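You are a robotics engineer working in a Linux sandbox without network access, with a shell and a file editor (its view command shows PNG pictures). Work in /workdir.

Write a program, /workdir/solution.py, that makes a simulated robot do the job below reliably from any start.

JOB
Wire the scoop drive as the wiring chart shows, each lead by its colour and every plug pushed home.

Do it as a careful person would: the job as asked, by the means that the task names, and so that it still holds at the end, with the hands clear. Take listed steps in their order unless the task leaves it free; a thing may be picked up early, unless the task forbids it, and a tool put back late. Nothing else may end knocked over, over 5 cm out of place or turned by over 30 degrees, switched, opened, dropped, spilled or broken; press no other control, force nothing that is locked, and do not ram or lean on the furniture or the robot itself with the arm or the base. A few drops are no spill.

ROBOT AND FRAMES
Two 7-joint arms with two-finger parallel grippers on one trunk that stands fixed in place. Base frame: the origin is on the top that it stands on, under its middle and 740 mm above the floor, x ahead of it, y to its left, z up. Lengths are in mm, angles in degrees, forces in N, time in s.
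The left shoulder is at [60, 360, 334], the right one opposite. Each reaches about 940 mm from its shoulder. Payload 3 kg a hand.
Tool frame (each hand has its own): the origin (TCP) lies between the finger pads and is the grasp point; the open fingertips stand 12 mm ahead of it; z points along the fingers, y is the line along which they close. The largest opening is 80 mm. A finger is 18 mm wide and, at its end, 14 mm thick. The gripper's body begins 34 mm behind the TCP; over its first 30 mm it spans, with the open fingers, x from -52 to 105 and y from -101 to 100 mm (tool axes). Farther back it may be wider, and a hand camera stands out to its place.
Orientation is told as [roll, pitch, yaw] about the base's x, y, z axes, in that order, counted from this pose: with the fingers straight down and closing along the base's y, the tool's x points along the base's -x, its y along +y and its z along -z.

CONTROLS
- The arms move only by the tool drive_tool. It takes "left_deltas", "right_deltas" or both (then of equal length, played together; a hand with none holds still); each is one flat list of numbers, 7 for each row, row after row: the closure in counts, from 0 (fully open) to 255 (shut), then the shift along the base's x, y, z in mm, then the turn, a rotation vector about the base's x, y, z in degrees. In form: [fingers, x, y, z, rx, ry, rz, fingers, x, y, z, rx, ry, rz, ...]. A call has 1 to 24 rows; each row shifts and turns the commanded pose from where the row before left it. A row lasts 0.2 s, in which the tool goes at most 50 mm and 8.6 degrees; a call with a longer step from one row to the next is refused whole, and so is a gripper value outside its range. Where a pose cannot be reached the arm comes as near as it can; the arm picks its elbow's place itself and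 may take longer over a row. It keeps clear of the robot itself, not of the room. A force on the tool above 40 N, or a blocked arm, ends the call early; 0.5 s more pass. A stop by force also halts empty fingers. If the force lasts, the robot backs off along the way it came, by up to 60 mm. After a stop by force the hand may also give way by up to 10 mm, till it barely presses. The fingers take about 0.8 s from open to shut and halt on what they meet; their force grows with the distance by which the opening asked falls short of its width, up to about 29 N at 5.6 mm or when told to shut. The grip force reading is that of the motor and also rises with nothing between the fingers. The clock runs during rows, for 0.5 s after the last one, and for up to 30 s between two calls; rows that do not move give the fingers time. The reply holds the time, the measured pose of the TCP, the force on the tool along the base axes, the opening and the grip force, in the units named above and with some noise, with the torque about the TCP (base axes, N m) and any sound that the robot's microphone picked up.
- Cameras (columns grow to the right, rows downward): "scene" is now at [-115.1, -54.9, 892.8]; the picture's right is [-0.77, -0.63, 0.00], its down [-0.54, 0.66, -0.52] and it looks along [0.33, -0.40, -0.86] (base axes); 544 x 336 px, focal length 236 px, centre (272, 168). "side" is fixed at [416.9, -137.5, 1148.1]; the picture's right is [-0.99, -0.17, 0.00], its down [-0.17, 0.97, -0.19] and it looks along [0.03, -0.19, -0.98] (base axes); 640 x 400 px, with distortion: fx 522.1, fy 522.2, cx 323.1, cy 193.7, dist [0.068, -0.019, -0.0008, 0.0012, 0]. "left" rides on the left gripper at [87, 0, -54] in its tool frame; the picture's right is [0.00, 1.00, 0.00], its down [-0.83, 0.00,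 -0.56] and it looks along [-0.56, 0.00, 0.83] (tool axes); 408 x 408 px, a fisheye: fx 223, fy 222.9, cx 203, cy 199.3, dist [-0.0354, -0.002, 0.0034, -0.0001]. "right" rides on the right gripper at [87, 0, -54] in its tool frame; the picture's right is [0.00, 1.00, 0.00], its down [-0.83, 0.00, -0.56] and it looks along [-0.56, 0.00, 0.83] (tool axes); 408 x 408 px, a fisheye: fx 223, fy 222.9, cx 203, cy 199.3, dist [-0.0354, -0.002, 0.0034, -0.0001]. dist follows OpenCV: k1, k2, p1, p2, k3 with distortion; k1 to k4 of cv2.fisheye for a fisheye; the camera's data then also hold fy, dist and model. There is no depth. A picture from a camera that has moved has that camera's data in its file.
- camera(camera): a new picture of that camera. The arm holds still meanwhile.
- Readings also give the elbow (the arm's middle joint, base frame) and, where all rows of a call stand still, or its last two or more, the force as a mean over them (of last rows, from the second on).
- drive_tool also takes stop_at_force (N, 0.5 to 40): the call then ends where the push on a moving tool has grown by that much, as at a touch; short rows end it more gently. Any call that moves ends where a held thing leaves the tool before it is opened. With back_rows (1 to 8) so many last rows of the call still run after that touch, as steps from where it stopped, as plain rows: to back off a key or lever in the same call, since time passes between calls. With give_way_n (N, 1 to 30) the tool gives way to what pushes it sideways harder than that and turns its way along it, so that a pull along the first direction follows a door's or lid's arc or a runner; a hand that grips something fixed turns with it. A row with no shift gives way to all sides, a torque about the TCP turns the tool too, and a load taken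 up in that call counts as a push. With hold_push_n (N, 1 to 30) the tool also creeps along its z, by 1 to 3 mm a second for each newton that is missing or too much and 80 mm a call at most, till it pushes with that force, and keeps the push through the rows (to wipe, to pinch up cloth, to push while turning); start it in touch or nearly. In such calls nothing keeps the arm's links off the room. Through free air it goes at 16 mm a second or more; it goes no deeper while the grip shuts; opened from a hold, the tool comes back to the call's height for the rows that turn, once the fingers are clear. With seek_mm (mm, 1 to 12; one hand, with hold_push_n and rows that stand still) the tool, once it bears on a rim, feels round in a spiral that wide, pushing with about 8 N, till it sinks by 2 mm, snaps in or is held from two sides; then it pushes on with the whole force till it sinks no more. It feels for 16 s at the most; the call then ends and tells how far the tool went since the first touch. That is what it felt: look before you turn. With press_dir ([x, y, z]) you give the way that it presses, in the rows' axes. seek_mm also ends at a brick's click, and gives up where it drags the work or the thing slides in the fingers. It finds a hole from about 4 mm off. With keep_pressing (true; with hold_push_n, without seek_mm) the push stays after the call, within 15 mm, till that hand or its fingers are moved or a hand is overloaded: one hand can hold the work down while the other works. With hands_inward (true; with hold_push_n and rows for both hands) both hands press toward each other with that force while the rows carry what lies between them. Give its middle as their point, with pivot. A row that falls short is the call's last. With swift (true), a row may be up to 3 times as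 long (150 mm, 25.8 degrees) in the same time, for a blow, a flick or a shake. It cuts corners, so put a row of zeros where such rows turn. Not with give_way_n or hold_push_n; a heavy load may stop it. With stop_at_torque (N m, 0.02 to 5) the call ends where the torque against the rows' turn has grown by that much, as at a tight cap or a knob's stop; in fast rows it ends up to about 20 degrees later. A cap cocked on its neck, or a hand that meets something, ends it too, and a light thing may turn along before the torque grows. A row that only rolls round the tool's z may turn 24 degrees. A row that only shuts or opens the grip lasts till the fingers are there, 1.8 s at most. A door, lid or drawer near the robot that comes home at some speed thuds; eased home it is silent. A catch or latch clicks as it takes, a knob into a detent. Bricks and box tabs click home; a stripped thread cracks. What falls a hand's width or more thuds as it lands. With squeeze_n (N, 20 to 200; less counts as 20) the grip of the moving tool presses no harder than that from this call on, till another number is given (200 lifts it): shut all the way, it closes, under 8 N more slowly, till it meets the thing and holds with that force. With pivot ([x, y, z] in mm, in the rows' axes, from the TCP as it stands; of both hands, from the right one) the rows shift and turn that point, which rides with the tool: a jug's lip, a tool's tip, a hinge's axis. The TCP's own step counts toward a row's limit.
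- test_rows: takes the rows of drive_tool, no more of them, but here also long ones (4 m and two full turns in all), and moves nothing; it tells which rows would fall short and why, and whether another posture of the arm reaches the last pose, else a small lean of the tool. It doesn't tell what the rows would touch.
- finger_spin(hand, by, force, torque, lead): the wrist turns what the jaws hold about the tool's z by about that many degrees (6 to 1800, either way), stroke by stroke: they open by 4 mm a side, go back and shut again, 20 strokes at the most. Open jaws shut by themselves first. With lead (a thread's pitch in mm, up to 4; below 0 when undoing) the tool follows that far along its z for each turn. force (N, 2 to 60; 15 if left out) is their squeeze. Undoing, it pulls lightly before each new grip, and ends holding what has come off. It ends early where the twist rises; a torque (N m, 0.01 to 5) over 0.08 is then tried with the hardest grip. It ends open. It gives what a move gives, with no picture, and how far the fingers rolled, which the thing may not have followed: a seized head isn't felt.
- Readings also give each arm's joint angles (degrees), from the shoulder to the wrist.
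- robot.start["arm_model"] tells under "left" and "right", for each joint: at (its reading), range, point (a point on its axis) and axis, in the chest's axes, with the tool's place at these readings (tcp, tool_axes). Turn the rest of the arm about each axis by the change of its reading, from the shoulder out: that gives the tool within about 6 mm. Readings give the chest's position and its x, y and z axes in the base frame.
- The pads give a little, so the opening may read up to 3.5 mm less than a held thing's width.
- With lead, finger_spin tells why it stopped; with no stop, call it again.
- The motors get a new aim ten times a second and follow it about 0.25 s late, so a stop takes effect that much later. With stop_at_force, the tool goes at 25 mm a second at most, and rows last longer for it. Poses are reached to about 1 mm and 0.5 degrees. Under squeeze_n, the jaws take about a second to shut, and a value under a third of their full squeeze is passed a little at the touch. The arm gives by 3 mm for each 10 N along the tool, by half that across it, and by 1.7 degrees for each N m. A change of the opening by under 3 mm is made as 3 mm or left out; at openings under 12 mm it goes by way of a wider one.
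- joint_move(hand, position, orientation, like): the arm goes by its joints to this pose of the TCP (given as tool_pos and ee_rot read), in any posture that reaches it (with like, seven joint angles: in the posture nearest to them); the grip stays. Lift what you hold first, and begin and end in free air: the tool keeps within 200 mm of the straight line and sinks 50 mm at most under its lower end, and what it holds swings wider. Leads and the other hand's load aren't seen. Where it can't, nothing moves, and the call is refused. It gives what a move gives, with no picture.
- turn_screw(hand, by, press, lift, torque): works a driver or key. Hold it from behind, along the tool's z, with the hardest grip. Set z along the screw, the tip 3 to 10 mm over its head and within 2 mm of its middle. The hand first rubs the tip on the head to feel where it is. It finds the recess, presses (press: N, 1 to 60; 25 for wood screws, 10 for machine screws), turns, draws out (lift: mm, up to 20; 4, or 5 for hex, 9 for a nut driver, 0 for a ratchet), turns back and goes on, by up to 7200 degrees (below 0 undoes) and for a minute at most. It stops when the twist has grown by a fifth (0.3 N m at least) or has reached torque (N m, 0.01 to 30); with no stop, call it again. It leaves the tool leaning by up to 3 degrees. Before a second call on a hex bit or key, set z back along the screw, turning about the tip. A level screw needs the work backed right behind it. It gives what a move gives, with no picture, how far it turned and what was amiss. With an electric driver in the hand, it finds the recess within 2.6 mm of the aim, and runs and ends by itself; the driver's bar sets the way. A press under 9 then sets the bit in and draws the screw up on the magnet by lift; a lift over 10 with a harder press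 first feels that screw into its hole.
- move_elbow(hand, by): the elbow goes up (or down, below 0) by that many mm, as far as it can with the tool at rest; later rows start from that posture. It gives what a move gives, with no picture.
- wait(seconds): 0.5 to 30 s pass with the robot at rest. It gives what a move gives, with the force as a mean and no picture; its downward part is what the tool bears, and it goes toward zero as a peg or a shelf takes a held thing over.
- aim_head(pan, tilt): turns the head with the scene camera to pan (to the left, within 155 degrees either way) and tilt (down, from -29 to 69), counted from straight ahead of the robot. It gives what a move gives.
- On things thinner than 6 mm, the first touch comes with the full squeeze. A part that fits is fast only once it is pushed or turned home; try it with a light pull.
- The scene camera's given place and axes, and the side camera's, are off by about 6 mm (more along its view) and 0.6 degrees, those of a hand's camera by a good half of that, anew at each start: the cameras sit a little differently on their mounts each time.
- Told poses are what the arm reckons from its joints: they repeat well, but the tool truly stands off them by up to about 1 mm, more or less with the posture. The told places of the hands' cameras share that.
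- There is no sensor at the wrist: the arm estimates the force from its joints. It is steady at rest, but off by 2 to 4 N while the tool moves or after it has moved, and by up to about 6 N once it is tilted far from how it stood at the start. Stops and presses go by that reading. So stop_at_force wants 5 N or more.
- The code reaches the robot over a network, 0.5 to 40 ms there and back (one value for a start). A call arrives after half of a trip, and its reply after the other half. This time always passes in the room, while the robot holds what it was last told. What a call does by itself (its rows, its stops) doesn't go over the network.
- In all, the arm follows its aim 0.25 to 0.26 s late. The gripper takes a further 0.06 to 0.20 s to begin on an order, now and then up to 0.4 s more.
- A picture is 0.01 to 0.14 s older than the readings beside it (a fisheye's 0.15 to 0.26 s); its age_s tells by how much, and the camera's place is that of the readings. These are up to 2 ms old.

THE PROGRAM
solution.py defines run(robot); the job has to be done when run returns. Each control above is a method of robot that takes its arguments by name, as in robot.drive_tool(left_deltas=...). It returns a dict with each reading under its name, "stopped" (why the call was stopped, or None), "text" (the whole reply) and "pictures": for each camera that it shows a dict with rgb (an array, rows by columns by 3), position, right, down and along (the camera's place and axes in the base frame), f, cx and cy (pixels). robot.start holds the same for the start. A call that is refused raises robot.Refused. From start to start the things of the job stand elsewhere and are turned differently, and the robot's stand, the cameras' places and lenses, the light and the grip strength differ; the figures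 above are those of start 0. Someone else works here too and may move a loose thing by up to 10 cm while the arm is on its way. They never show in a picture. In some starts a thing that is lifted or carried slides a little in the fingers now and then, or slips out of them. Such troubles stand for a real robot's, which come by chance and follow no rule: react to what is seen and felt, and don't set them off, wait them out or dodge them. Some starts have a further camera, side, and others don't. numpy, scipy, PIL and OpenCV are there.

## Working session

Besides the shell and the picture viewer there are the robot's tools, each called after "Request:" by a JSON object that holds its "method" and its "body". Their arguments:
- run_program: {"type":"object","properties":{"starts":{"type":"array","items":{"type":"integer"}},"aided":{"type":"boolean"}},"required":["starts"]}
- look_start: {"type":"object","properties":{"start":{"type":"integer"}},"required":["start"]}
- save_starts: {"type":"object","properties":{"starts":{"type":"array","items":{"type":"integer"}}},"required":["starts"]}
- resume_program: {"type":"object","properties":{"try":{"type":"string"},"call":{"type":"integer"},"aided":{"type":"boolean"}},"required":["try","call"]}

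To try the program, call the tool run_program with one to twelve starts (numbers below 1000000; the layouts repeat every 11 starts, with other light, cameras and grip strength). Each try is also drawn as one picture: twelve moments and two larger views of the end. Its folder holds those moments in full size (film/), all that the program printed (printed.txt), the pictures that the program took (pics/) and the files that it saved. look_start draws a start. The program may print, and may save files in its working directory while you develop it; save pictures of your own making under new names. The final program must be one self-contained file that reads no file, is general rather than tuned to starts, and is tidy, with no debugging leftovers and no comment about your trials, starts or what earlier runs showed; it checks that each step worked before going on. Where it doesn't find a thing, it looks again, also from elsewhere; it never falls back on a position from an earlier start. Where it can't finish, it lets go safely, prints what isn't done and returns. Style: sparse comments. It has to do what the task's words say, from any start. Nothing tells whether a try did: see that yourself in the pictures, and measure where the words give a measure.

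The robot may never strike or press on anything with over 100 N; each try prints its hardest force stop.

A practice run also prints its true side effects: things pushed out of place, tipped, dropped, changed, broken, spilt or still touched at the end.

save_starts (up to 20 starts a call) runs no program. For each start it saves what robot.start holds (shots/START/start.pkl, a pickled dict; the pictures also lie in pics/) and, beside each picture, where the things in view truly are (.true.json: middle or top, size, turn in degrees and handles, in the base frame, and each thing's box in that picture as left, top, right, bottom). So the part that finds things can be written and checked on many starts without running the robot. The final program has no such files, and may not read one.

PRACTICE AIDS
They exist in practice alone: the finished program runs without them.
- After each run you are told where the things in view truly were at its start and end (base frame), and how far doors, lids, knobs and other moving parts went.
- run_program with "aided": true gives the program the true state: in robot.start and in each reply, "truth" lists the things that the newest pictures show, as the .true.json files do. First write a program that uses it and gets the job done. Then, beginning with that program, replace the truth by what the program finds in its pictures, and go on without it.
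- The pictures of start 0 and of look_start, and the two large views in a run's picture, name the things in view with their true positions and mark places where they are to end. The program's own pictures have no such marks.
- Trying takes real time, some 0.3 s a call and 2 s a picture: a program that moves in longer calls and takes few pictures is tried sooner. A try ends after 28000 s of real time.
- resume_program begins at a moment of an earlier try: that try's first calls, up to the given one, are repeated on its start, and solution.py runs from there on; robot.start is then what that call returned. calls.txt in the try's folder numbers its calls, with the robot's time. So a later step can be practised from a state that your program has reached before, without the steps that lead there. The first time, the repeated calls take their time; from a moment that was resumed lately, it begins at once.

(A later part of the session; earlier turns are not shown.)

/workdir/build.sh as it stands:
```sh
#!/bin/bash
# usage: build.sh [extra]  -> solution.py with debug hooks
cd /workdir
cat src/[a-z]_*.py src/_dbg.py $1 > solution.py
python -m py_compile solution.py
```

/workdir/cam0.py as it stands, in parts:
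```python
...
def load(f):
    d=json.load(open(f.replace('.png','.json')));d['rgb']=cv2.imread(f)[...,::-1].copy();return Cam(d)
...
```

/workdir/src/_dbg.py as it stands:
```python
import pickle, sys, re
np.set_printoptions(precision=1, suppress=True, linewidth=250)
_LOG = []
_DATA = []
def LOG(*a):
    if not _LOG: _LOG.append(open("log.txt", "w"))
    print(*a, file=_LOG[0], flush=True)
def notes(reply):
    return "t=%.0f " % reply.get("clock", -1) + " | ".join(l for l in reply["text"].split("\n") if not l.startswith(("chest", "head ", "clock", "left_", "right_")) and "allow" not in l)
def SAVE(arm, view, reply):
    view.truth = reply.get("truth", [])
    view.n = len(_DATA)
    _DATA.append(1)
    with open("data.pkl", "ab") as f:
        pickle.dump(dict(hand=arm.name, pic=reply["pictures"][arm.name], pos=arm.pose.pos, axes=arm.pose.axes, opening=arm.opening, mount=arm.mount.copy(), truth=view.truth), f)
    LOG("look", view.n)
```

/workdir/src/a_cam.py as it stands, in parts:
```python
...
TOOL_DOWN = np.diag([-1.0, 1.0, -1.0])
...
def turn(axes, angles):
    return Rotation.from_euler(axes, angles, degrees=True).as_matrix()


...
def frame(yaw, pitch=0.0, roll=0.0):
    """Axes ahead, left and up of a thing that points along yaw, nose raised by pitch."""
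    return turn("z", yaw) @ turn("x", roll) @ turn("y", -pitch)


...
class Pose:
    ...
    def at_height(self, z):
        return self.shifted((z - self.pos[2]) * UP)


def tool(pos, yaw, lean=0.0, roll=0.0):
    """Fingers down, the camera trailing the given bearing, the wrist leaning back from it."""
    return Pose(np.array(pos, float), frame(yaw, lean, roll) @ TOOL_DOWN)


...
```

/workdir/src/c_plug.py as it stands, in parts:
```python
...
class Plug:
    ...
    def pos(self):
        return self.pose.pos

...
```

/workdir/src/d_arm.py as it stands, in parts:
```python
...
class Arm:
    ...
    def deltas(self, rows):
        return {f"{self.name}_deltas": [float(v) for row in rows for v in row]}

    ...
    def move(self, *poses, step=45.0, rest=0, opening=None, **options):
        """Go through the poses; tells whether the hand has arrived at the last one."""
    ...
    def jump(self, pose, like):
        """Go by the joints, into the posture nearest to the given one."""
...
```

View /workdir/start0/pics/000_scene.png

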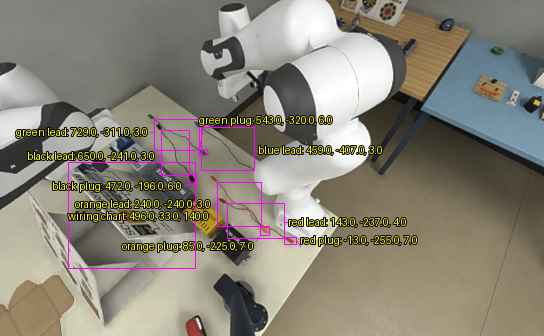

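```bash
cd /workdir && cat x1.py && cat kin0.py && ls runs | tail -30 && ls v | tail -40 && ls shots/0 && cat shots/0/pics/*scene*.true.json | head -60
```

```text
SOCK=np.array([138,250,316,415,466,517,567,664,730,842.])
SIZE={'red':(13,13),'orange':(13,13),'black':(19,12),'green':(17,11),'blue':(16,14)}
def run(robot):
    a=Arm(robot,'right',50);l=Arm(robot,'left',-90)
    l.move(tool([*l.pose.pos[:2],440],0),tool([450,150,480],0))
    S=[]
    for p in (tool([780,-330,240],90,-10,-5*-1),tool([550,-330,240],90,-10),tool([370,-330,240],90,-10,20)):
        a.move(p,rest=2);S.append(a.look())
    row=find_row(S);LOG(row)
    K=[]
    for x,roll in ((370,20),(450,0),(620,0),(780,0)):
        a.move(tool(row.point(x,70,100),90,25,roll),rest=2);K.append(a.look())
    a.move(tool(row.point(500,120,270),90,38),rest=2);chart=read_chart(a.look(),row);LOG(chart)
    a.move(tool([600,-340,70],90,-10),rest=2);c=[a.look()];a.move(rest=6,opening=23);c.append(a.look())
    f=calibrate(c);LOG(a.mount)
    s=find_sockets(S+K,row,f);LOG(a.mount,row,s)
    T=lambda v:[t for t in v.truth if 'plug' in t['name']]
    def survey():
        out={}
        for p in (tool([740,-330,240],90,-10,5),tool([450,-330,240],90,-10,10)):
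            a.move(a.pose.at_height(max(a.pose.pos[2],110)),p,rest=1,opening=0)
            for t in T(a.look()): out[(t['name'][:-5],*t['centre'])]=t
        LOG([(k,t['yaw'],t['tilt'],t['foot_top_z']) for k,t in sorted(out.items())])
        return out
    P=survey()
    # fingertip touch height
    for x in (640,600,560,700):
        spot=np.array([x,row.y-290,0])
        if all(np.linalg.norm(np.array(k[1:])-spot)>60 for k in P): break
    a.move(tool(spot+[0,0,25],90,0),opening=0);a.move(tool(spot+[0,0,5],90,0),stop_at_force=6);a.move(rest=3);a.move(a.pose.at_height(110))
    # rake
    for k,t in P.items():
        c=np.array(k[1:]);gap=row.gap(c)
        if 280<c[0]<860 and gap<115:
            LOG('RAKE',k,gap)
            g=max(gap-SIZE[k[0]][0]/2-22,9)
            lean=25 if g<25 else 15 if g<40 else 5
            z=12*np.cos(np.radians(lean))+9*np.sin(np.radians(lean))+2
            p=tool(row.point(c[0],g,z),90,lean)
            a.move(a.pose.at_height(110),p.at_height(110),p.at_height(45),opening=12)
            a.move(p,stop_at_force=12,rest=1);a.look()
            a.move(tool(row.point(c[0],125,z),90,lean),step=15,rest=1);v=a.look();LOG([t for t in T(v)])
            a.move(a.pose.shifted(row.inward*5),a.pose.shifted(row.inward*5).at_height(110))
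    survey()
import numpy as np,pickle
from scipy.spatial.transform import Rotation as Rot
from scipy.optimize import least_squares
def rotm(a,t):
    K=np.array([[0,-a[2],a[1]],[a[2],0,-a[0]],[-a[1],a[0],0]]);return np.eye(3)+np.sin(t)*K+(1-np.cos(t))*K@K
class Kin:
    def __init__(s,st,h):
        m=st['arm_model'][h];c=np.array(st['chest position'])
        s.at=np.array(m['at']);s.rng=np.array(m['range']);s.pt=np.array(m['point'])+c;s.ax=np.array(m['axis']);s.ax/=np.linalg.norm(s.ax,axis=1)[:,None]
        s.tcp=np.array(m['tcp'])+c;s.R=Rot.from_matrix(np.array(m['tool_axes']).T).as_matrix()
    def fk(s,q):
        R=np.eye(3);t=np.zeros(3);P=[];A=[]
        for i in range(7):
            P.append(R@s.pt[i]+t);A.append(R@s.ax[i])
            Ri=rotm(s.ax[i],np.radians(q[i]-s.at[i]));t=t+R@(s.pt[i]-Ri@s.pt[i]);R=R@Ri
        return R@s.tcp+t,R@s.R,np.array(P),np.array(A)
    def ik(s,p,R,q0,margin=3):
        lo,hi=s.rng[:,0]+margin,s.rng[:,1]-margin
        def f(q):
            a,B,_,_=s.fk(q);return np.r_[a-p,200*Rot.from_matrix(B@R.T).as_rotvec()]
        def J(q):
            a,B,P,A=s.fk(q);return np.r_[np.cross(A,a-P).T,200*A.T]*np.pi/180
        r=least_squares(f,np.clip(q0,lo+.01,hi-.01),J,bounds=(lo,hi),max_nfev=60)
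        return r.x,np.linalg.norm(r.fun)
002_start1
003_start0
004_start0
005_start0
006_start0
007_start2
008_start2
009_start1
009_start10
009_start11
009_start3
009_start4
009_start5
009_start6
009_start7
009_start8
009_start9
010_start0
010_start4
010_start7
010_start8
011_start10
011_start5
011_start9
a.png
b.png
pics
start.pkl
{"time_s": 0.0, "things": [{"name": "red lead", "centre": [143.0, -237.0, 4.0], "corners": [[8.0, -251.0, 7.0], [8.0, -251.0, 7.0], [275.0, -211.0, 7.0], [275.0, -211.0, 7.0]], "top_z": 7.0, "box": [227, 203, 284, 238]}, {"name": "red plug", "centre": [-13.0, -255.0, 7.0], "size": [13.0, 13.0, 48.0], "yaw": 99.0, "tilt": 90, "foot_top_z": [0.0, 13.0], "box": [284, 237, 296, 244]}, {"name": "red plug", "centre": [297.0, -208.0, 7.0], "size": [13.0, 13.0, 48.0], "yaw": -81.0, "tilt": 90, "foot_top_z": [0.0, 13.0]}, {"name": "orange lead", "centre": [240.0, -240.0, 3.0], "corners": [[106.0, -227.0, 7.0], [375.0, -254.0, 7.0], [375.0, -254.0, 7.0], [106.0, -227.0, 7.0]], "top_z": 7.0, "box": [217, 182, 261, 226]}, {"name": "orange plug", "centre": [85.0, -225.0, 7.0], "size": [13.0, 13.0, 48.0], "yaw": 84.0, "tilt": 90, "foot_top_z": [0.0, 13.0], "box": [260, 226, 269, 235]}, {"name": "orange plug", "centre": [397.0, -256.0, 7.0], "size": [13.0, 13.0, 48.0], "yaw": -96.0, "tilt": 90, "foot_top_z": [0.0, 13.0]}, {"name": "black lead", "centre": [650.0, -241.0, 3.0], "corners": [[495.0, -202.0, 6.0], [805.0, -280.0, 6.0], [805.0, -280.0, 6.0], [495.0, -202.0, 6.0]], "top_z": 6.0, "box": [161, 130, 189, 175]}, {"name": "black plug", "centre": [472.0, -196.0, 6.0], "size": [19.0, 12.0, 50.0], "yaw": 76.0, "tilt": 90, "foot_top_z": [0.0, 12.0], "box": [188, 174, 196, 184]}, {"name": "black plug", "centre": [827.0, -286.0, 6.0], "size": [19.0, 12.0, 50.0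], "yaw": -104.0, "tilt": 90, "foot_top_z": [0.0, 12.0]}, {"name": "green lead", "centre": [729.0, -311.0, 3.0], "corners": [[564.0, -318.0, 6.0], [564.0, -318.0, 6.0], [894.0, -303.0, 6.0], [894.0, -303.0, 6.0]], "top_z": 6.0, "box": [154, 119, 199, 150]}, {"name": "green plug", "centre": [543.0, -320.0, 6.0], "size": [17.0, 11.0, 47.0], "yaw": 93.0, "tilt": 90, "foot_top_z": [0.0, 11.0], "box": [199, 149, 207, 155]}, {"name": "green plug", "centre": [916.0, -301.0, 6.0], "size": [17.0, 11.0, 47.0], "yaw": -87.0, "tilt": 90, "foot_top_z": [0.0, 11.0]}, {"name": "blue lead", "centre": [459.0, -407.0, 3.0], "corners": [[254.0, -397.0, 7.0], [664.0, -417.0, 7.0], [664.0, -417.0, 7.0], [254.0, -397.0, 7.0]], "top_z": 7.0, "box": [201, 127, 254, 170]}, {"name": "blue plug", "centre": [231.0, -396.0, 7.0], "size": [16.0, 14.0, 51.0], "yaw": 87.0, "tilt": 90, "foot_top_z": [0.0, 14.0]}, {"name": "blue plug", "centre": [687.0, -418.0, 7.0], "size": [16.0, 14.0, 51.0], "yaw": -93.0, "tilt": 90, "foot_top_z": [0.0, 14.0]}, {"name": "wiring chart", "centre": [496.0, 33.0, 140.0], "size": [420.0, 165.0, 279.0], "yaw": 0.0, "tilt": 0, "foot_top_z": [0.0, 279.0], "box": [68, 162, 195, 268]}]}
```

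```bash
cd /workdir && cat > lay.py <<'EOF'
import json,glob,numpy as np,cv2
C={'red':(0,0,255),'orange':(0,140,255),'green':(0,170,0),'blue':(255,60,0),'black':(0,0,0)}
ims=[]
for s in range(11):
    T={}
    for f in glob.glob(f'shots/{s}/pics/*.true.json'):
        for t in json.load(open(f))['things']:
            if 'plug' in t['name']: T[(t['name'],tuple(t['centre']))]=t
    im=np.full((220,560,3),255,np.uint8)
    P=lambda x,y:(int((x+80)/2),int((-y-100)/2))
    fy=-200 if s==2 else -150
    cv2.line(im,P(80,fy),P(900,fy),(90,90,90),1);cv2.line(im,P(-80,fy-298),P(1000,fy-298),(200,200,200),1)
    cv2.circle(im,P(60,-360),45,(150,150,150),1);cv2.circle(im,P(60,-360),122,(200,200,200),1);cv2.circle(im,P(60,-360),388,(200,200,200),1)
    for x in (140,252,318,415,465,515,565,662,728,840): cv2.circle(im,P(x+50*(s==1),fy),2,(0,0,0),-1)
    out=[]
    for c in C:
        pl=sorted([t for (n,_),t in T.items() if n==c+' plug'],key=lambda t:t['centre'][0])
        for t in pl:
            p=np.array(t['centre'][:2]);a=np.radians(t['yaw']+90);d=np.array([np.cos(a),np.sin(a)])
            cv2.arrowedLine(im,P(*(p-20*d)),P(*(p+24*d)),C[c],3,tipLength=.3)
        if len(pl)==2: cv2.line(im,P(*pl[0]['centre'][:2]),P(*pl[1]['centre'][:2]),C[c],1)
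        out.append(c[:3]+' '+' '.join('(%d,%d)'%(t['centre'][0],fy-t['centre'][1]) for t in pl))
    print(s,' | '.join(out))
    cv2.putText(im,str(s),(5,20),0,.6,(0,0,0),1);cv2.rectangle(im,(0,0),(559,219),(0,0,0),1)
    ims.append(im)
ims.append(np.full_like(ims[0],255))
cv2.imwrite('v/a.png',np.vstack([np.hstack(ims[i:i+3]) for i in range(0,12,3)]))
EOF
python lay.py
```

```text
0 red (-13,105) (297,58) | ora (85,75) (397,106) | gre (543,170) (916,151) | blu (231,246) (687,268) | bla (472,46) (827,136)
1 red (207,260) (505,160) | ora (297,124) (604,61) | gre (541,109) (910,160) | blu (375,248) (830,208) | bla (488,61) (853,30)
2 red (129,261) (443,256) | ora (144,73) (456,50) | gre (395,136) (762,110) | blu (305,264) (760,238) | bla (493,69) (849,74)
3 red (-9,55) (305,64) | ora (127,47) (425,144) | gre (420,81) (781,178) | blu (201,221) (658,212) | bla (556,107) (918,55)
4 red (-1,54) (311,82) | ora (140,32) (450,79) | gre (463,171) (825,252) | blu (219,248) (663,154) | bla (524,64) (889,56)
5 red (166,158) (468,73) | ora (106,43) (419,31) | gre (563,222) (922,125) | blu (193,243) (649,229) | bla (444,197) (810,213)
6 red (181,239) (493,208) | ora (145,104) (450,32) | gre (492,157) (865,157) | blu (310,250) (766,268) | bla (562,114) (924,63)
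7 red (199,225) (510,268) | ora (185,42) (497,72) | gre (471,37) (844,45) | blu (266,236) (722,265) | bla (441,109) (806,134)
8 red (9,53) (324,47) | ora (106,31) (395,110) | gre (452,182) (821,239) | blu (245,205) (701,237) | bla (519,109) (885,108)
9 red (32,62) (336,139) | ora (122,65) (432,110) | gre (557,155) (930,140) | blu (336,256) (792,219) | bla (451,162) (808,81)
10 red (-11,31) (301,60) | ora (135,41) (429,152) | gre (541,204) (905,123) | blu (336,218) (791,263) | bla (405,99) (771,103)
```

View /workdir/v/a.png

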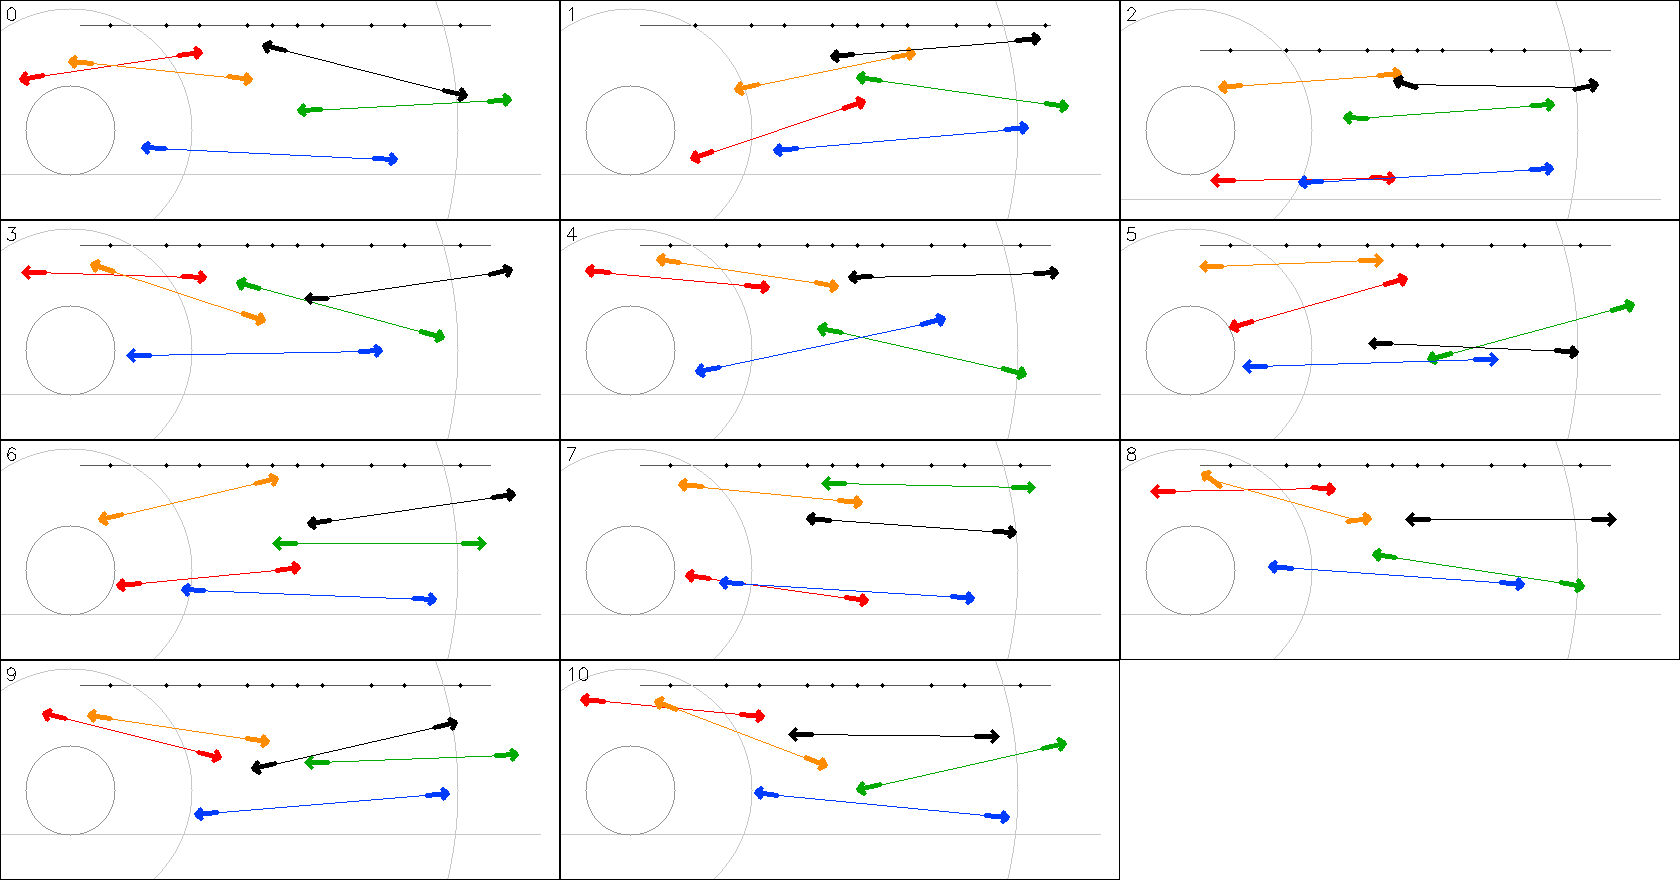

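```bash
cd /workdir && ls runs/008_start2 runs/007_start2 runs/007_start2/pics | head -60; cat mont.py; cut -c1-260 runs/008_start2/printed.txt | head -50
```

```text
runs/007_start2:
calls.txt
data.pkl
film
film.png
log.txt
pics
printed.txt
solution.py

runs/007_start2/pics:
000_left.json
000_left.png
000_right.json
000_right.png
000_scene.json
000_scene.png
000_side.json
000_side.png
005_right.json
005_right.png
007_right.json
007_right.png
010_right.json
010_right.png
012_right.json
012_right.png
014_right.json
014_right.png
017_right.json
017_right.png
019_right.json
019_right.png
021_right.json
021_right.png
024_right.json
024_right.png
029_right.json
029_right.png
034_right.json
034_right.png
039_right.json
039_right.png
044_right.json
044_right.png
049_right.json
049_right.png
058_left.json
058_left.png
060_left.json
060_left.png
063_left.json
063_left.png
065_left.json
065_left.png
068_left.json
068_left.png

runs/008_start2:
calls.txt
import sys,cv2,numpy as np
def mont(ims,cols,scale=1,labels=None):
    ims=[cv2.resize(i,None,fx=scale,fy=scale,interpolation=cv2.INTER_CUBIC if scale>1 else cv2.INTER_AREA) if scale!=1 else i for i in ims]
    h=max(i.shape[0] for i in ims);w=max(i.shape[1] for i in ims)
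    rows=(len(ims)+cols-1)//cols
    out=np.zeros((rows*h,cols*w,3),np.uint8)
    for k,i in enumerate(ims):
        y,x=k//cols*h,k%cols*w
        out[y:y+i.shape[0],x:x+i.shape[1]]=i if i.ndim==3 else i[...,None]
        if labels: cv2.putText(out,str(labels[k]),(x+3,y+14),0,0.5,(0,255,255),1)
    return out
if __name__=='__main__':
    out,cols,scale=sys.argv[1],int(sys.argv[2]),float(sys.argv[3])
    fs=sys.argv[4:]
    cv2.imwrite(out,mont([cv2.imread(f) for f in fs],cols,scale,[f[-30:] for f in fs]))
```

```bash
cd /workdir && python mont.py v/a.png 3 1.2 runs/007_start2/pics/{058,060,063,065,068}_left.png runs/007_start2/pics/000_side.png; cut -c1-330 runs/008_start2/log.txt | head -30; tail -30 runs/008_start2/solution.py
```

```text
left go [632.3 -41.2 440. ] -> [632.1 -40.7 439.6] [0.0, 0.0, 0.2] None [1.6, -0.9, -1.3] 80.0 [31.8, 29.0, 4.8, 62.1, -2.3, 89.0, 36.3] []
left go [300 -60 420] -> [300.  -60.4 420.4] [0.2, -0.1, -60.1] None [-0.5, -0.7, 1.2] 80.0 [40.8, -14.6, 17.7, 120.8, 4.4, 73.1, -3.4] []
[-91.3, -28.6, 1.0, 137.1, 0.6, 71.3, -0.4]
left go [ 250 -190  150] -> [ 250.5 -190.6  149.7] [-0.4, 10.4, -89.8] None [0.5, -0.7, 1.3] 17.2 [51.6, 26.1, 21.4, 111.3, -14.7, 55.3, -8.3] []
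-90 0 0 left hand would fall short: row 11, 12, 13, 14, 15, 16, 17, 18, 19, 20, 21, 22, 23 (row 11: the arm would meet the robot's body; short by 7.0 mm and 0.0 degrees; no clear posture reaches the last pose from here)
-90 0 8 left hand would fall short: row 9, 10, 11, 12, 13, 14, 15, 16, 17, 18, 19, 20, 21, 22, 23 (row 9: the arm would meet the robot's body; short by 8.0 mm and 0.0 degrees; no clear posture reaches the last pose from here)
-90 0 16 left hand would fall short: row 5, 6, 7, 8, 9, 10, 11, 12, 13, 14, 15, 16, 17, 18, 19, 20, 21, 22, 23 (row 5: the arm would meet the other arm; short by 5.0 mm and 0.0 degrees; no clear posture reaches the last pose from here)
-90 20 0 left hand would fall short: row 14, 15, 16, 17, 18, 19, 20, 21, 22, 23 (row 14: the arm would meet the robot's body; short by 8.0 mm and 0.0 degrees; no clear posture reaches the last pose from here)
-90 20 8 left hand would fall short: row 12, 13, 14, 15, 16, 17, 18, 19, 20, 21, 22, 23 (row 12: the arm would meet the robot's body; short by 6.0 mm and 0.0 degrees; no clear posture reaches the last pose from here)
-90 20 16 left hand would fall short: row 10, 11, 12, 13, 14, 15, 16, 17, 18, 19, 20, 21, 22, 23 (row 10: the arm would meet the robot's body; short by 6.0 mm and 0.0 degrees; no clear posture reaches the last pose from here)
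[-121.1, -28.7, -3.4, 137.3, -1.6, 71.3, 1.3]
left go [ 250 -190  150] -> [ 250.1 -190.2  150.6] [0.1, 9.8, -90.2] None [-0.3, -0.5, 0.8] 17.2 [51.6, 25.6, 21.4, 111.9, -15.1, 54.4, -8.4] []
-125 0 0 left hand would fall short: row 11, 12, 13, 14, 15, 16, 17, 18, 19, 20, 21, 22, 23 (row 11: the arm would meet the robot's body; short by 7.0 mm and 0.0 degrees; no clear posture reaches the last pose from here)
-125 0 8 left hand would fall short: row 9, 10, 11, 12, 13, 14, 15, 16, 17, 18, 19, 20, 21, 22, 23 (row 9: the arm would meet the robot's body; short by 8.0 mm and 0.0 degrees; no clear posture reaches the last pose from here)
-125 0 16 left hand would fall short: row 7, 8, 9, 10, 11, 12, 13, 14, 15, 16, 17, 18, 19, 20, 21, 22, 23 (row 7: the arm would meet the robot's body; short by 8.0 mm and 0.0 degrees; no clear posture reaches the last pose from here)
-125 20 0 left hand would fall short: row 14, 15, 16, 17, 18, 19, 20, 21, 22, 23 (row 14: the arm would meet the robot's body; short by 7.0 mm and 0.0 degrees; no clear posture reaches the last pose from here)
-125 20 8 left hand would fall short: row 12, 13, 14, 15, 16, 17, 18, 19, 20, 21, 22, 23 (row 12: the arm would meet the robot's body; short by 6.0 mm and 0.0 degrees; no clear posture reaches the last pose from here)
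-125 20 16 left hand would fall short: row 10, 11, 12, 13, 14, 15, 16, 17, 18, 19, 20, 21, 22, 23 (row 10: the arm would meet the robot's body; short by 7.0 mm and 0.0 degrees; no clear posture reaches the last pose from here)
exec(open('/workdir/lib0.py').read())
import sys
def run(robot):
    sys.stdout=open('log.txt','w')
    a=Arm(robot,'right');l=Arm(robot,'left')
    def Ry(t): return Rot.from_euler('y',t,degrees=True).as_matrix()
    l.go([l.p[0],l.p[1],440],tool(0,0))
    l.go([300,-60,420],tool(-60,0))
    for q1 in (-90,-125):
        c,s=np.cos(np.radians(q1)),np.sin(np.radians(q1))
        o=robot.joint_move(hand='right',position=[60+400*c,-360+400*s,400],orientation=[0,0,q1],like=[q1,-20,0,130,0,70,0]);a.upd(o);print(o['right_joint angles'])
        l.go([250,-190,150],tool(-90,-10),g=200)
        for roll in (0,20):
          for lean in (0,8,16):
            R=Ry(roll)@tool(-90,-lean)
            w=Rot.from_matrix(R@l.R.T).as_rotvec(degrees=True)
            rows=[200,*(np.array([138,-180,44])-l.p),*w]+[200,0,-5,0,0,0,0]*22
            o=robot.test_rows(left_deltas=[float(v) for v in rows]);print(q1,roll,lean,o['text'][:420])
    sys.stdout.flush()
```

View /workdir/v/a.png

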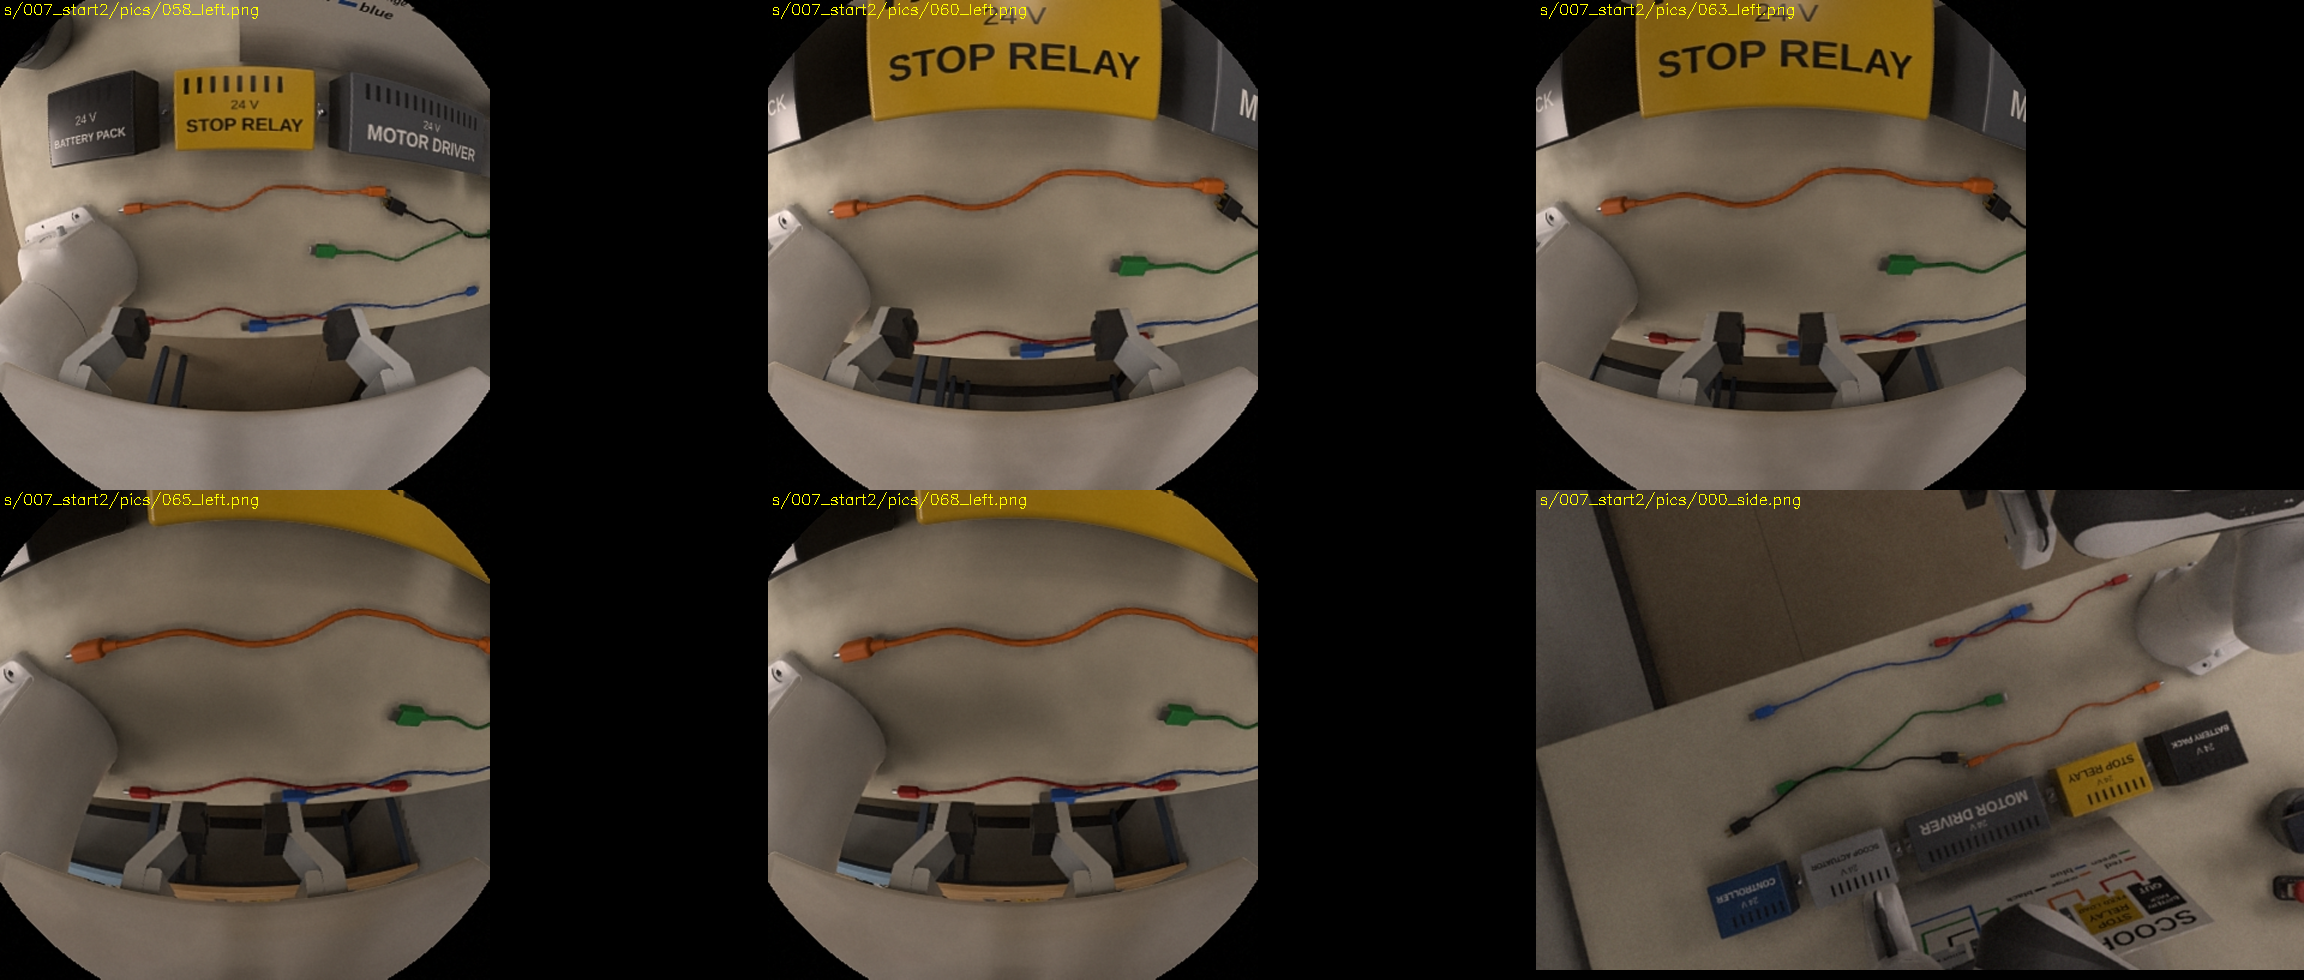

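```bash
cd /workdir && cat > x3.py <<'EOF'
def run(robot):
    a=Arm(robot,'right',40);l=Arm(robot,'left',-20)
    l.move(tool([*l.pose.pos[:2],440],0),tool([300,-60,420],-60))
    a.move(tool([450,-450,330],0))
    q1=-125
    a.jump(tool([60+400*np.cos(np.radians(q1)),-360+400*np.sin(np.radians(q1)),400],q1),[q1,-20,0,130,0,70,0])
    l.move(tool([250,-200,150],-90,-10),opening=12,rest=4)
    def P(gap,z,lean,roll,yaw=0): return Pose(np.array([140,-200-gap,z],float),turn('z',yaw)@turn('y',roll)@frame(-90,-lean)@TOOL_DOWN)
    for lean,roll,yaw in ((0,0,0),(4,0,0),(8,0,0),(0,10,0),(4,10,0),(8,10,0),(4,15,0),(8,15,0),(8,20,0),(12,20,0),(4,0,-8),(8,0,-8),(8,0,-15),(8,0,8),(-4,0,0)):
        out=[]
        for z in (44,49,70):
            rows=l.rows([P(5,z,lean,roll,yaw)],300,45)+[[l.closure,0,-2,0,0,0,0]]*20
            t=robot.test_rows(**l.deltas(rows))['text'];m=re.search(r'\(row (\d+): (.*?); short by ([\d.]+)',t)
            out.append((5+2*(int(m[1])-len(rows)+20),m[2][-12:],m[3]) if m else 'ok')
        LOG('LIMIT',lean,roll,yaw,out)
    for lean,roll,gap in ((0,0,15),(4,0,15),(8,0,15),(4,10,15),(8,10,15),(8,15,15),(8,20,15),(4,0,11)):
        l.move(l.pose.at_height(90),P(gap,90,lean,roll),P(gap,66,lean,roll),rest=1)
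        l.move(P(gap,30,lean,roll),stop_at_force=6,step=4)
        LOG('TOUCH',lean,roll,gap,l.pose.pos,l.reply['stopped'],l.reply['left_force'],l.reply['left_wrist_torque'])
    for lean,roll in ((4,0),(8,0)):
        l.move(l.pose.at_height(90),P(15,90,lean,roll),P(15,50,lean,roll),rest=1)
        for gap in (22,26,30,34):
            l.move(P(gap,50,lean,roll),rest=1);LOG('BACK',lean,gap,l.pose.pos,l.reply['left_ee_rot'],l.reply['stopped'],notes(l.reply))
    l.move(l.pose.at_height(120))
EOF
./build.sh x3.py
```

```text
(no output)
```

Request:
{"method": "run_program", "body": {"starts": [2], "aided": true}}

```text
start 2: the program ran to its end; ended at 39 s after 76 calls; force stops 10, the hardest at 49 N; side effects: none; picture: runs/012_start2/film.png
truly, at the start (base frame, mm): red lead middle [285.0, -449.0, 4.0]; red plug middle [129.0, -461.0, 7.0], turned 92.0 degrees; red plug middle [443.0, -456.0, 7.0], turned -94.0 degrees; orange lead middle [300.0, -263.0, 3.0]; orange plug middle [144.0, -273.0, 7.0], turned 94.0 degrees; orange plug middle [456.0, -250.0, 7.0], turned -85.0 degrees; black lead middle [672.0, -296.0, 7.0]; black plug middle [493.0, -269.0, 6.0], turned 72.0 degrees; black plug middle [849.0, -274.0, 7.0], turned -76.0 degrees; green lead middle [578.0, -329.0, 5.0]; green plug middle [395.0, -336.0, 6.0], turned 86.0 degrees; green plug middle [762.0, -310.0, 6.0], turned -87.0 degrees; blue lead middle [532.0, -448.0, 3.0]; blue plug middle [305.0, -464.0, 7.0], turned 93.0 degrees; blue plug middle [760.0, -438.0, 7.0], turned -86.0 degrees; wiring chart middle [490.0, -16.0, 140.0], turned 0.0 degrees
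truly, at the end (base frame, mm): red lead middle [285.0, -449.0, 4.0]; red plug middle [129.0, -461.0, 7.0], turned 92.0 degrees; red plug middle [443.0, -456.0, 7.0], turned -94.0 degrees; orange lead middle [300.0, -263.0, 3.0]; orange plug middle [144.0, -273.0, 7.0], turned 94.0 degrees; orange plug middle [456.0, -250.0, 7.0], turned -85.0 degrees; black lead middle [672.0, -296.0, 7.0]; black plug middle [493.0, -269.0, 6.0], turned 72.0 degrees; black plug middle [849.0, -274.0, 7.0], turned -76.0 degrees; green lead middle [578.0, -329.0, 5.0]; green plug middle [395.0, -336.0, 6.0], turned 86.0 degrees; green plug middle [762.0, -310.0, 6.0], turned -87.0 degrees; blue lead middle [532.0, -448.0, 3.0]; blue plug middle [305.0, -464.0, 7.0], turned 93.0 degrees; blue plug middle [760.0, -438.0, 7.0], turned -86.0 degrees; stapler arm middle [9.0, 110.0, 41.0], turned to -0.0 degrees (shut 0.0, open 9.0)
truly, parts that move: stapler arm turns from 0 (shut) to 9 (open) degrees: -0 at the start, -0 to -0 on the way, -0 at the end
```

```bash
cd /workdir && grep -E "^(LIMIT|TOUCH|BACK)" runs/012_start2/log.txt | cut -c1-250; grep -n "force" runs/012_start2/log.txt | grep -v stop_at | cut -c1-250 | head
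```

```text
LIMIT 0 0 0 [(27, "robot's body", '3.0'), (27, "robot's body", '3.0'), (27, "robot's body", '3.0')]
LIMIT 4 0 0 [(23, "robot's body", '4.0'), (23, "robot's body", '4.0'), (23, "robot's body", '4.0')]
LIMIT 8 0 0 [(17, "robot's body", '4.0'), (17, "robot's body", '4.0'), (17, "robot's body", '4.0')]
LIMIT 0 10 0 [(35, "robot's body", '4.0'), (35, "robot's body", '4.0'), (35, "robot's body", '4.0')]
LIMIT 4 10 0 [(31, "robot's body", '4.0'), (31, "robot's body", '4.0'), (31, "robot's body", '4.0')]
LIMIT 8 10 0 [(27, "robot's body", '3.0'), (27, "robot's body", '3.0'), (27, "robot's body", '3.0')]
LIMIT 4 15 0 [(35, "robot's body", '4.0'), (35, "robot's body", '4.0'), (35, "robot's body", '4.0')]
LIMIT 8 15 0 [(31, "robot's body", '4.0'), (31, "robot's body", '4.0'), (31, "robot's body", '4.0')]
LIMIT 8 20 0 [(33, "robot's body", '3.0'), (33, "robot's body", '3.0'), (35, "robot's body", '4.0')]
LIMIT 12 20 0 [(27, "robot's body", '3.0'), (29, "robot's body", '4.0'), (31, "robot's body", '4.0')]
LIMIT 4 0 -8 [(21, "robot's body", '5.0'), (21, "robot's body", '5.0'), (21, "robot's body", '5.0')]
LIMIT 8 0 -8 [(15, "robot's body", '5.0'), (15, "robot's body", '5.0'), (15, "robot's body", '5.0')]
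LIMIT 8 0 -15 [(13, "robot's body", '3.0'), (13, "robot's body", '3.0'), (13, "robot's body", '3.0')]
LIMIT 8 0 8 [(19, "robot's body", '4.0'), (19, "robot's body", '4.0'), (21, "robot's body", '4.0')]
LIMIT -4 0 0 [(31, "robot's body", '4.0'), (31, "robot's body", '4.0'), (31, "robot's body", '4.0')]
TOUCH 0 0 15 [ 205.7 -206.5   91.7] stopped in row 1 (left hand): the force on the tool changed by as much as was asked; the commanded pose now lies on the row's line, as far along as the tool got [7.6, -2.2, 0.7] [0.23, -0.01, -0.14]
TOUCH 4 0 15 [ 205.5 -206.6   92. ] stopped in row 2 (left hand): the force on the tool changed by as much as was asked; the commanded pose now lies on the row's line, as far along as the tool got [8.2, -0.5, -1.1] [0.0, -0.09, -0.07]
TOUCH 8 0 15 [ 205.5 -207.1   91.8] stopped in row 2 (left hand): the force on the tool changed by as much as was asked; the commanded pose now lies on the row's line, as far along as the tool got [9.5, -2.3, -0.4] [-0.02, -0.08, 0.02]
TOUCH 4 10 15 [ 206.  -207.    90.6] stopped in row 2 (left hand): the force on the tool changed by as much as was asked; the commanded pose now lies on the row's line, as far along as the tool got [7.4, -0.4, -0.4] [-0.09, 0.03, 0.0]
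TOUCH 8 10 15 [ 206.3 -207.3   89.7] stopped in row 2 (left hand): the force on the tool changed by as much as was asked; the commanded pose now lies on the row's line, as far along as the tool got [7.1, -0.9, -0.7] [0.16, 0.06, -0.02]
TOUCH 8 15 15 [ 206.5 -207.8   88.6] stopped in row 1 (left hand): the force on the tool changed by as much as was asked; the commanded pose now lies on the row's line, as far along as the tool got [8.3, -0.5, -0.8] [-0.06, -0.03, -0.11]
TOUCH 8 20 15 [ 207.1 -208.    87.3] stopped in row 1 (left hand): the force on the tool changed by as much as was asked; the commanded pose now lies on the row's line, as far along as the tool got [10.2, 0.0, -2.4] [-0.1, 0.07, -0.05]
TOUCH 4 0 11 [ 207.  -207.8   88.3] stopped in row 2 (left hand): the force on the tool changed by as much as was asked; the commanded pose now lies on the row's line, as far along as the tool got [7.9, -1.0, -1.6] [-0.13, 0.09, 0.07]
BACK 4 22 [ 206.4 -208.3   88.7] [-1.6, 5.1, -88.6] stopped in row 2 (left hand): the force on the tool passed its limit at 40 N (the readings are from after the stop); the commanded pose is now the measured one t=30 left hand out of reach, approache
BACK 4 26 [ 146.3 -223.6   54.9] [-0.4, 4.0, -89.5] None t=32 left hand out of reach, approached as far as the arm can: row 2 (row 2: the arm would meet the robot's body; short by 10.0 mm and 0.0 degrees) | stops so far: 10, the hardest at 49 N
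BACK 4 30 [ 146.4 -223.6   54.9] [-0.4, 4.0, -89.5] None t=32 left hand out of reach, approached as far as the arm can: row 1 (row 1: the arm would meet the robot's body; short by 10.0 mm and 1.0 degrees) | stops so far: 10, the hardest at 49 N
BACK 4 34 [ 146.4 -223.6   54.9] [-0.4, 4.0, -89.5] None t=33 left hand out of reach, approached as far as the arm can: row 1 (row 1: the arm would meet the robot's body; short by 13.0 mm and 1.0 degrees) | stops so far: 10, the hardest at 49 N
BACK 8 22 [ 140.  -215.1   88.6] [-0.1, 8.0, -89.9] None t=35 left hand out of reach, approached as far as the arm can: row 1 (row 1: the arm would meet the robot's body; short by 39.0 mm and 0.0 degrees) | stops so far: 10, the hardest at 49 N
BACK 8 26 [ 140.  -215.1   88.6] [-0.1, 8.0, -89.9] None t=36 left hand out of reach, approached as far as the arm can: row 1 (row 1: the arm would meet the robot's body; short by 40.0 mm and 0.0 degrees) | stops so far: 10, the hardest at 49 N
BACK 8 30 [ 140.  -215.1   88.6] [-0.1, 8.0, -89.9] None t=36 left hand out of reach, approached as far as the arm can: row 1 (row 1: the arm would meet the robot's body; short by 41.0 mm and 0.0 degrees) | stops so far: 10, the hardest at 49 N
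BACK 8 34 [ 140.  -215.1   88.6] [-0.1, 8.0, -89.9] None t=37 left hand out of reach, approached as far as the arm can: row 1 (row 1: the arm would meet the robot's body; short by 43.0 mm and 0.0 degrees) | stops so far: 10, the hardest at 49 N
20:left 7 {} [ 205.2 -206.3   91.7] [0.9, 4.1, -88.8] 7.6 [1.6, 1.4, -0.4] [ 56.  30.  20. 116. -19.  40.   0.] stopped in row 6 (left hand): the force on the tool passed its limit at 43 N (the readings are from after the stop); the commanded pose is
22:TOUCH 0 0 15 [ 205.7 -206.5   91.7] stopped in row 1 (left hand): the force on the tool changed by as much as was asked; the commanded pose now lies on the row's line, as far along as the tool got [7.6, -2.2, 0.7] [0.23, -0.01, -0.14]
23:left 5 {} [ 203.6 -206.8   91.9] [1.9, 4.0, -88.4] 6.7 [0.2, -0.2, 1.5] [ 56.  30.  20. 116. -20.  40.   2.] stopped in row 3 (left hand): the force on the tool passed its limit at 43 N (the readings are from after the stop); the commanded pose is
25:TOUCH 4 0 15 [ 205.5 -206.6   92. ] stopped in row 2 (left hand): the force on the tool changed by as much as was asked; the commanded pose now lies on the row's line, as far along as the tool got [8.2, -0.5, -1.1] [0.0, -0.09, -0.07]
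26:left 5 {} [ 205.4 -206.9   92. ] [2.3, 5.5, -88.5] 11.3 [9.3, 0.2, -0.7] [ 57.  31.  20. 115. -20.  42.   2.] stopped in row 3 (left hand): the force on the tool passed its limit at 49 N (the readings are from after the stop); the commanded pose i
28:TOUCH 8 0 15 [ 205.5 -207.1   91.8] stopped in row 2 (left hand): the force on the tool changed by as much as was asked; the commanded pose now lies on the row's line, as far along as the tool got [9.5, -2.3, -0.4] [-0.02, -0.08, 0.02]
29:left 5 {} [ 204.  -207.1   90.9] [-0.5, 5.2, -88.2] 6.9 [2.6, 1.0, 2.3] [ 55.  31.  22. 115. -18.  42.  -0.] stopped in row 3 (left hand): the force on the tool passed its limit at 46 N (the readings are from after the stop); the commanded pose is
31:TOUCH 4 10 15 [ 206.  -207.    90.6] stopped in row 2 (left hand): the force on the tool changed by as much as was asked; the commanded pose now lies on the row's line, as far along as the tool got [7.4, -0.4, -0.4] [-0.09, 0.03, 0.0]
32:left 5 {} [ 206.4 -207.3   89.9] [-2.3, 6.0, -88.8] 11.3 [6.8, -0.3, 0.1] [ 54.  32.  22. 114. -16.  44.  -3.] stopped in row 3 (left hand): the force on the tool passed its limit at 48 N (the readings are from after the stop); the commanded pose 
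34:TOUCH 8 10 15 [ 206.3 -207.3   89.7] stopped in row 2 (left hand): the force on the tool changed by as much as was asked; the commanded pose now lies on the row's line, as far along as the tool got [7.1, -0.9, -0.7] [0.16, 0.06, -0.02]
```

```bash
cd /workdir && cat > x3.py <<'EOF'
def run(robot):
    a=Arm(robot,'right',40);l=Arm(robot,'left',-20)
    l.move(tool([*l.pose.pos[:2],440],0),tool([300,-60,420],-60))
    a.move(tool([450,-450,330],0))
    q1=-125
    a.jump(tool([60+400*np.cos(np.radians(q1)),-360+400*np.sin(np.radians(q1)),400],q1),[q1,-20,0,130,0,70,0])
    l.move(tool([250,-215,150],-90,-5),opening=12,rest=4)
    def P(gap,z,lean,roll,yaw=0): return Pose(np.array([140,-200-gap,z],float),turn('z',yaw)@turn('y',roll)@frame(-90,-lean)@TOOL_DOWN)
    for lean,roll,gap in ((0,0,15),(4,0,15),(6,0,13),(0,8,15),(4,8,15),(4,12,15),(8,12,15),(8,16,15),(8,20,15),(4,12,25),(-4,0,15)):
        l.move(l.pose.at_height(110),P(gap,110,lean,roll),P(gap,70,lean,roll),rest=1)
        l.move(P(gap,30,lean,roll),stop_at_force=6,step=3)
        LOG('TOUCH',lean,roll,gap,l.pose.pos,bool(l.reply['stopped']),l.reply['left_force'],l.reply['left_wrist_torque'])
    l.move(l.pose.at_height(120))
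EOF
./build.sh x3.py
```

```text
(no output)
```

Request:
{"method": "run_program", "body": {"starts": [2], "aided": true}}

```text
start 2: the program ran to its end; ended at 60 s after 27 calls; force stops 1, the hardest at 40 N; side effects: none; picture: runs/013_start2/film.png
truly, at the start (base frame, mm): red lead middle [285.0, -449.0, 4.0]; red plug middle [129.0, -461.0, 7.0], turned 92.0 degrees; red plug middle [443.0, -456.0, 7.0], turned -94.0 degrees; orange lead middle [300.0, -263.0, 3.0]; orange plug middle [144.0, -273.0, 7.0], turned 94.0 degrees; orange plug middle [456.0, -250.0, 7.0], turned -85.0 degrees; black lead middle [672.0, -296.0, 7.0]; black plug middle [493.0, -269.0, 6.0], turned 72.0 degrees; black plug middle [849.0, -274.0, 7.0], turned -76.0 degrees; green lead middle [578.0, -329.0, 5.0]; green plug middle [395.0, -336.0, 6.0], turned 86.0 degrees; green plug middle [762.0, -310.0, 6.0], turned -87.0 degrees; blue lead middle [532.0, -448.0, 3.0]; blue plug middle [305.0, -464.0, 7.0], turned 93.0 degrees; blue plug middle [760.0, -438.0, 7.0], turned -86.0 degrees; wiring chart middle [490.0, -16.0, 140.0], turned 0.0 degrees
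truly, at the end (base frame, mm): red lead middle [285.0, -449.0, 4.0]; red plug middle [129.0, -461.0, 7.0], turned 92.0 degrees; red plug middle [443.0, -456.0, 7.0], turned -94.0 degrees; orange lead middle [300.0, -263.0, 3.0]; orange plug middle [144.0, -273.0, 7.0], turned 94.0 degrees; orange plug middle [456.0, -250.0, 7.0], turned -85.0 degrees; black lead middle [672.0, -296.0, 7.0]; black plug middle [493.0, -269.0, 6.0], turned 72.0 degrees; black plug middle [849.0, -274.0, 7.0], turned -76.0 degrees; green lead middle [578.0, -329.0, 5.0]; green plug middle [395.0, -336.0, 6.0], turned 86.0 degrees; green plug middle [762.0, -310.0, 6.0], turned -87.0 degrees; blue lead middle [532.0, -448.0, 3.0]; blue plug middle [305.0, -464.0, 7.0], turned 93.0 degrees; blue plug middle [760.0, -438.0, 7.0], turned -86.0 degrees; stapler arm middle [9.0, 110.0, 41.0], turned to -0.0 degrees (shut 0.0, open 9.0)
truly, parts that move: stapler arm turns from 0 (shut) to 9 (open) degrees: -0 at the start, -0 to -0 on the way, -0 at the end
```

```bash
cd /workdir && grep -E "^(LIMIT|TOUCH|BACK)" runs/013_start2/log.txt | cut -c1-250
```

```text
TOUCH 0 0 15 [ 140.  -214.5   45.5] True [2.5, 0.6, 0.3] [-0.01, 0.29, -0.01]
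TOUCH 4 0 15 [ 139.9 -215.5   30.7] False [0.6, -1.3, 1.0] [-0.02, 0.13, -0.04]
TOUCH 6 0 13 [ 140.3 -212.7   43.1] True [0.0, 0.3, 0.3] [0.04, 0.08, -0.06]
TOUCH 0 8 15 [ 139.6 -215.3   51.1] True [0.5, -0.7, 1.4] [-0.09, 0.03, 0.09]
TOUCH 4 8 15 [ 139.6 -215.3   35.1] True [0.8, -1.5, -1.1] [0.01, 0.11, -0.16]
TOUCH 4 12 15 [ 139.8 -215.6   33.2] True [1.2, 0.3, 0.1] [-0.16, 0.12, 0.0]
TOUCH 8 12 15 [ 139.6 -214.2   29.2] False [-0.3, -0.6, 0.8] [-0.01, -0.05, -0.04]
TOUCH 8 16 15 [ 139.9 -215.    31.5] False [0.2, 1.0, 0.8] [-0.09, -0.13, -0.12]
TOUCH 8 20 15 [ 140.2 -215.6   29.8] False [3.3, -0.6, 0.6] [-0.09, 0.26, 0.01]
TOUCH 4 12 25 [ 140.1 -224.5   30.2] False [1.6, 0.6, -1.5] [-0.2, 0.21, -0.08]
TOUCH -4 0 15 [ 139.7 -215.4   46.8] True [1.1, 1.8, 0.0] [-0.27, 0.09, -0.09]
```

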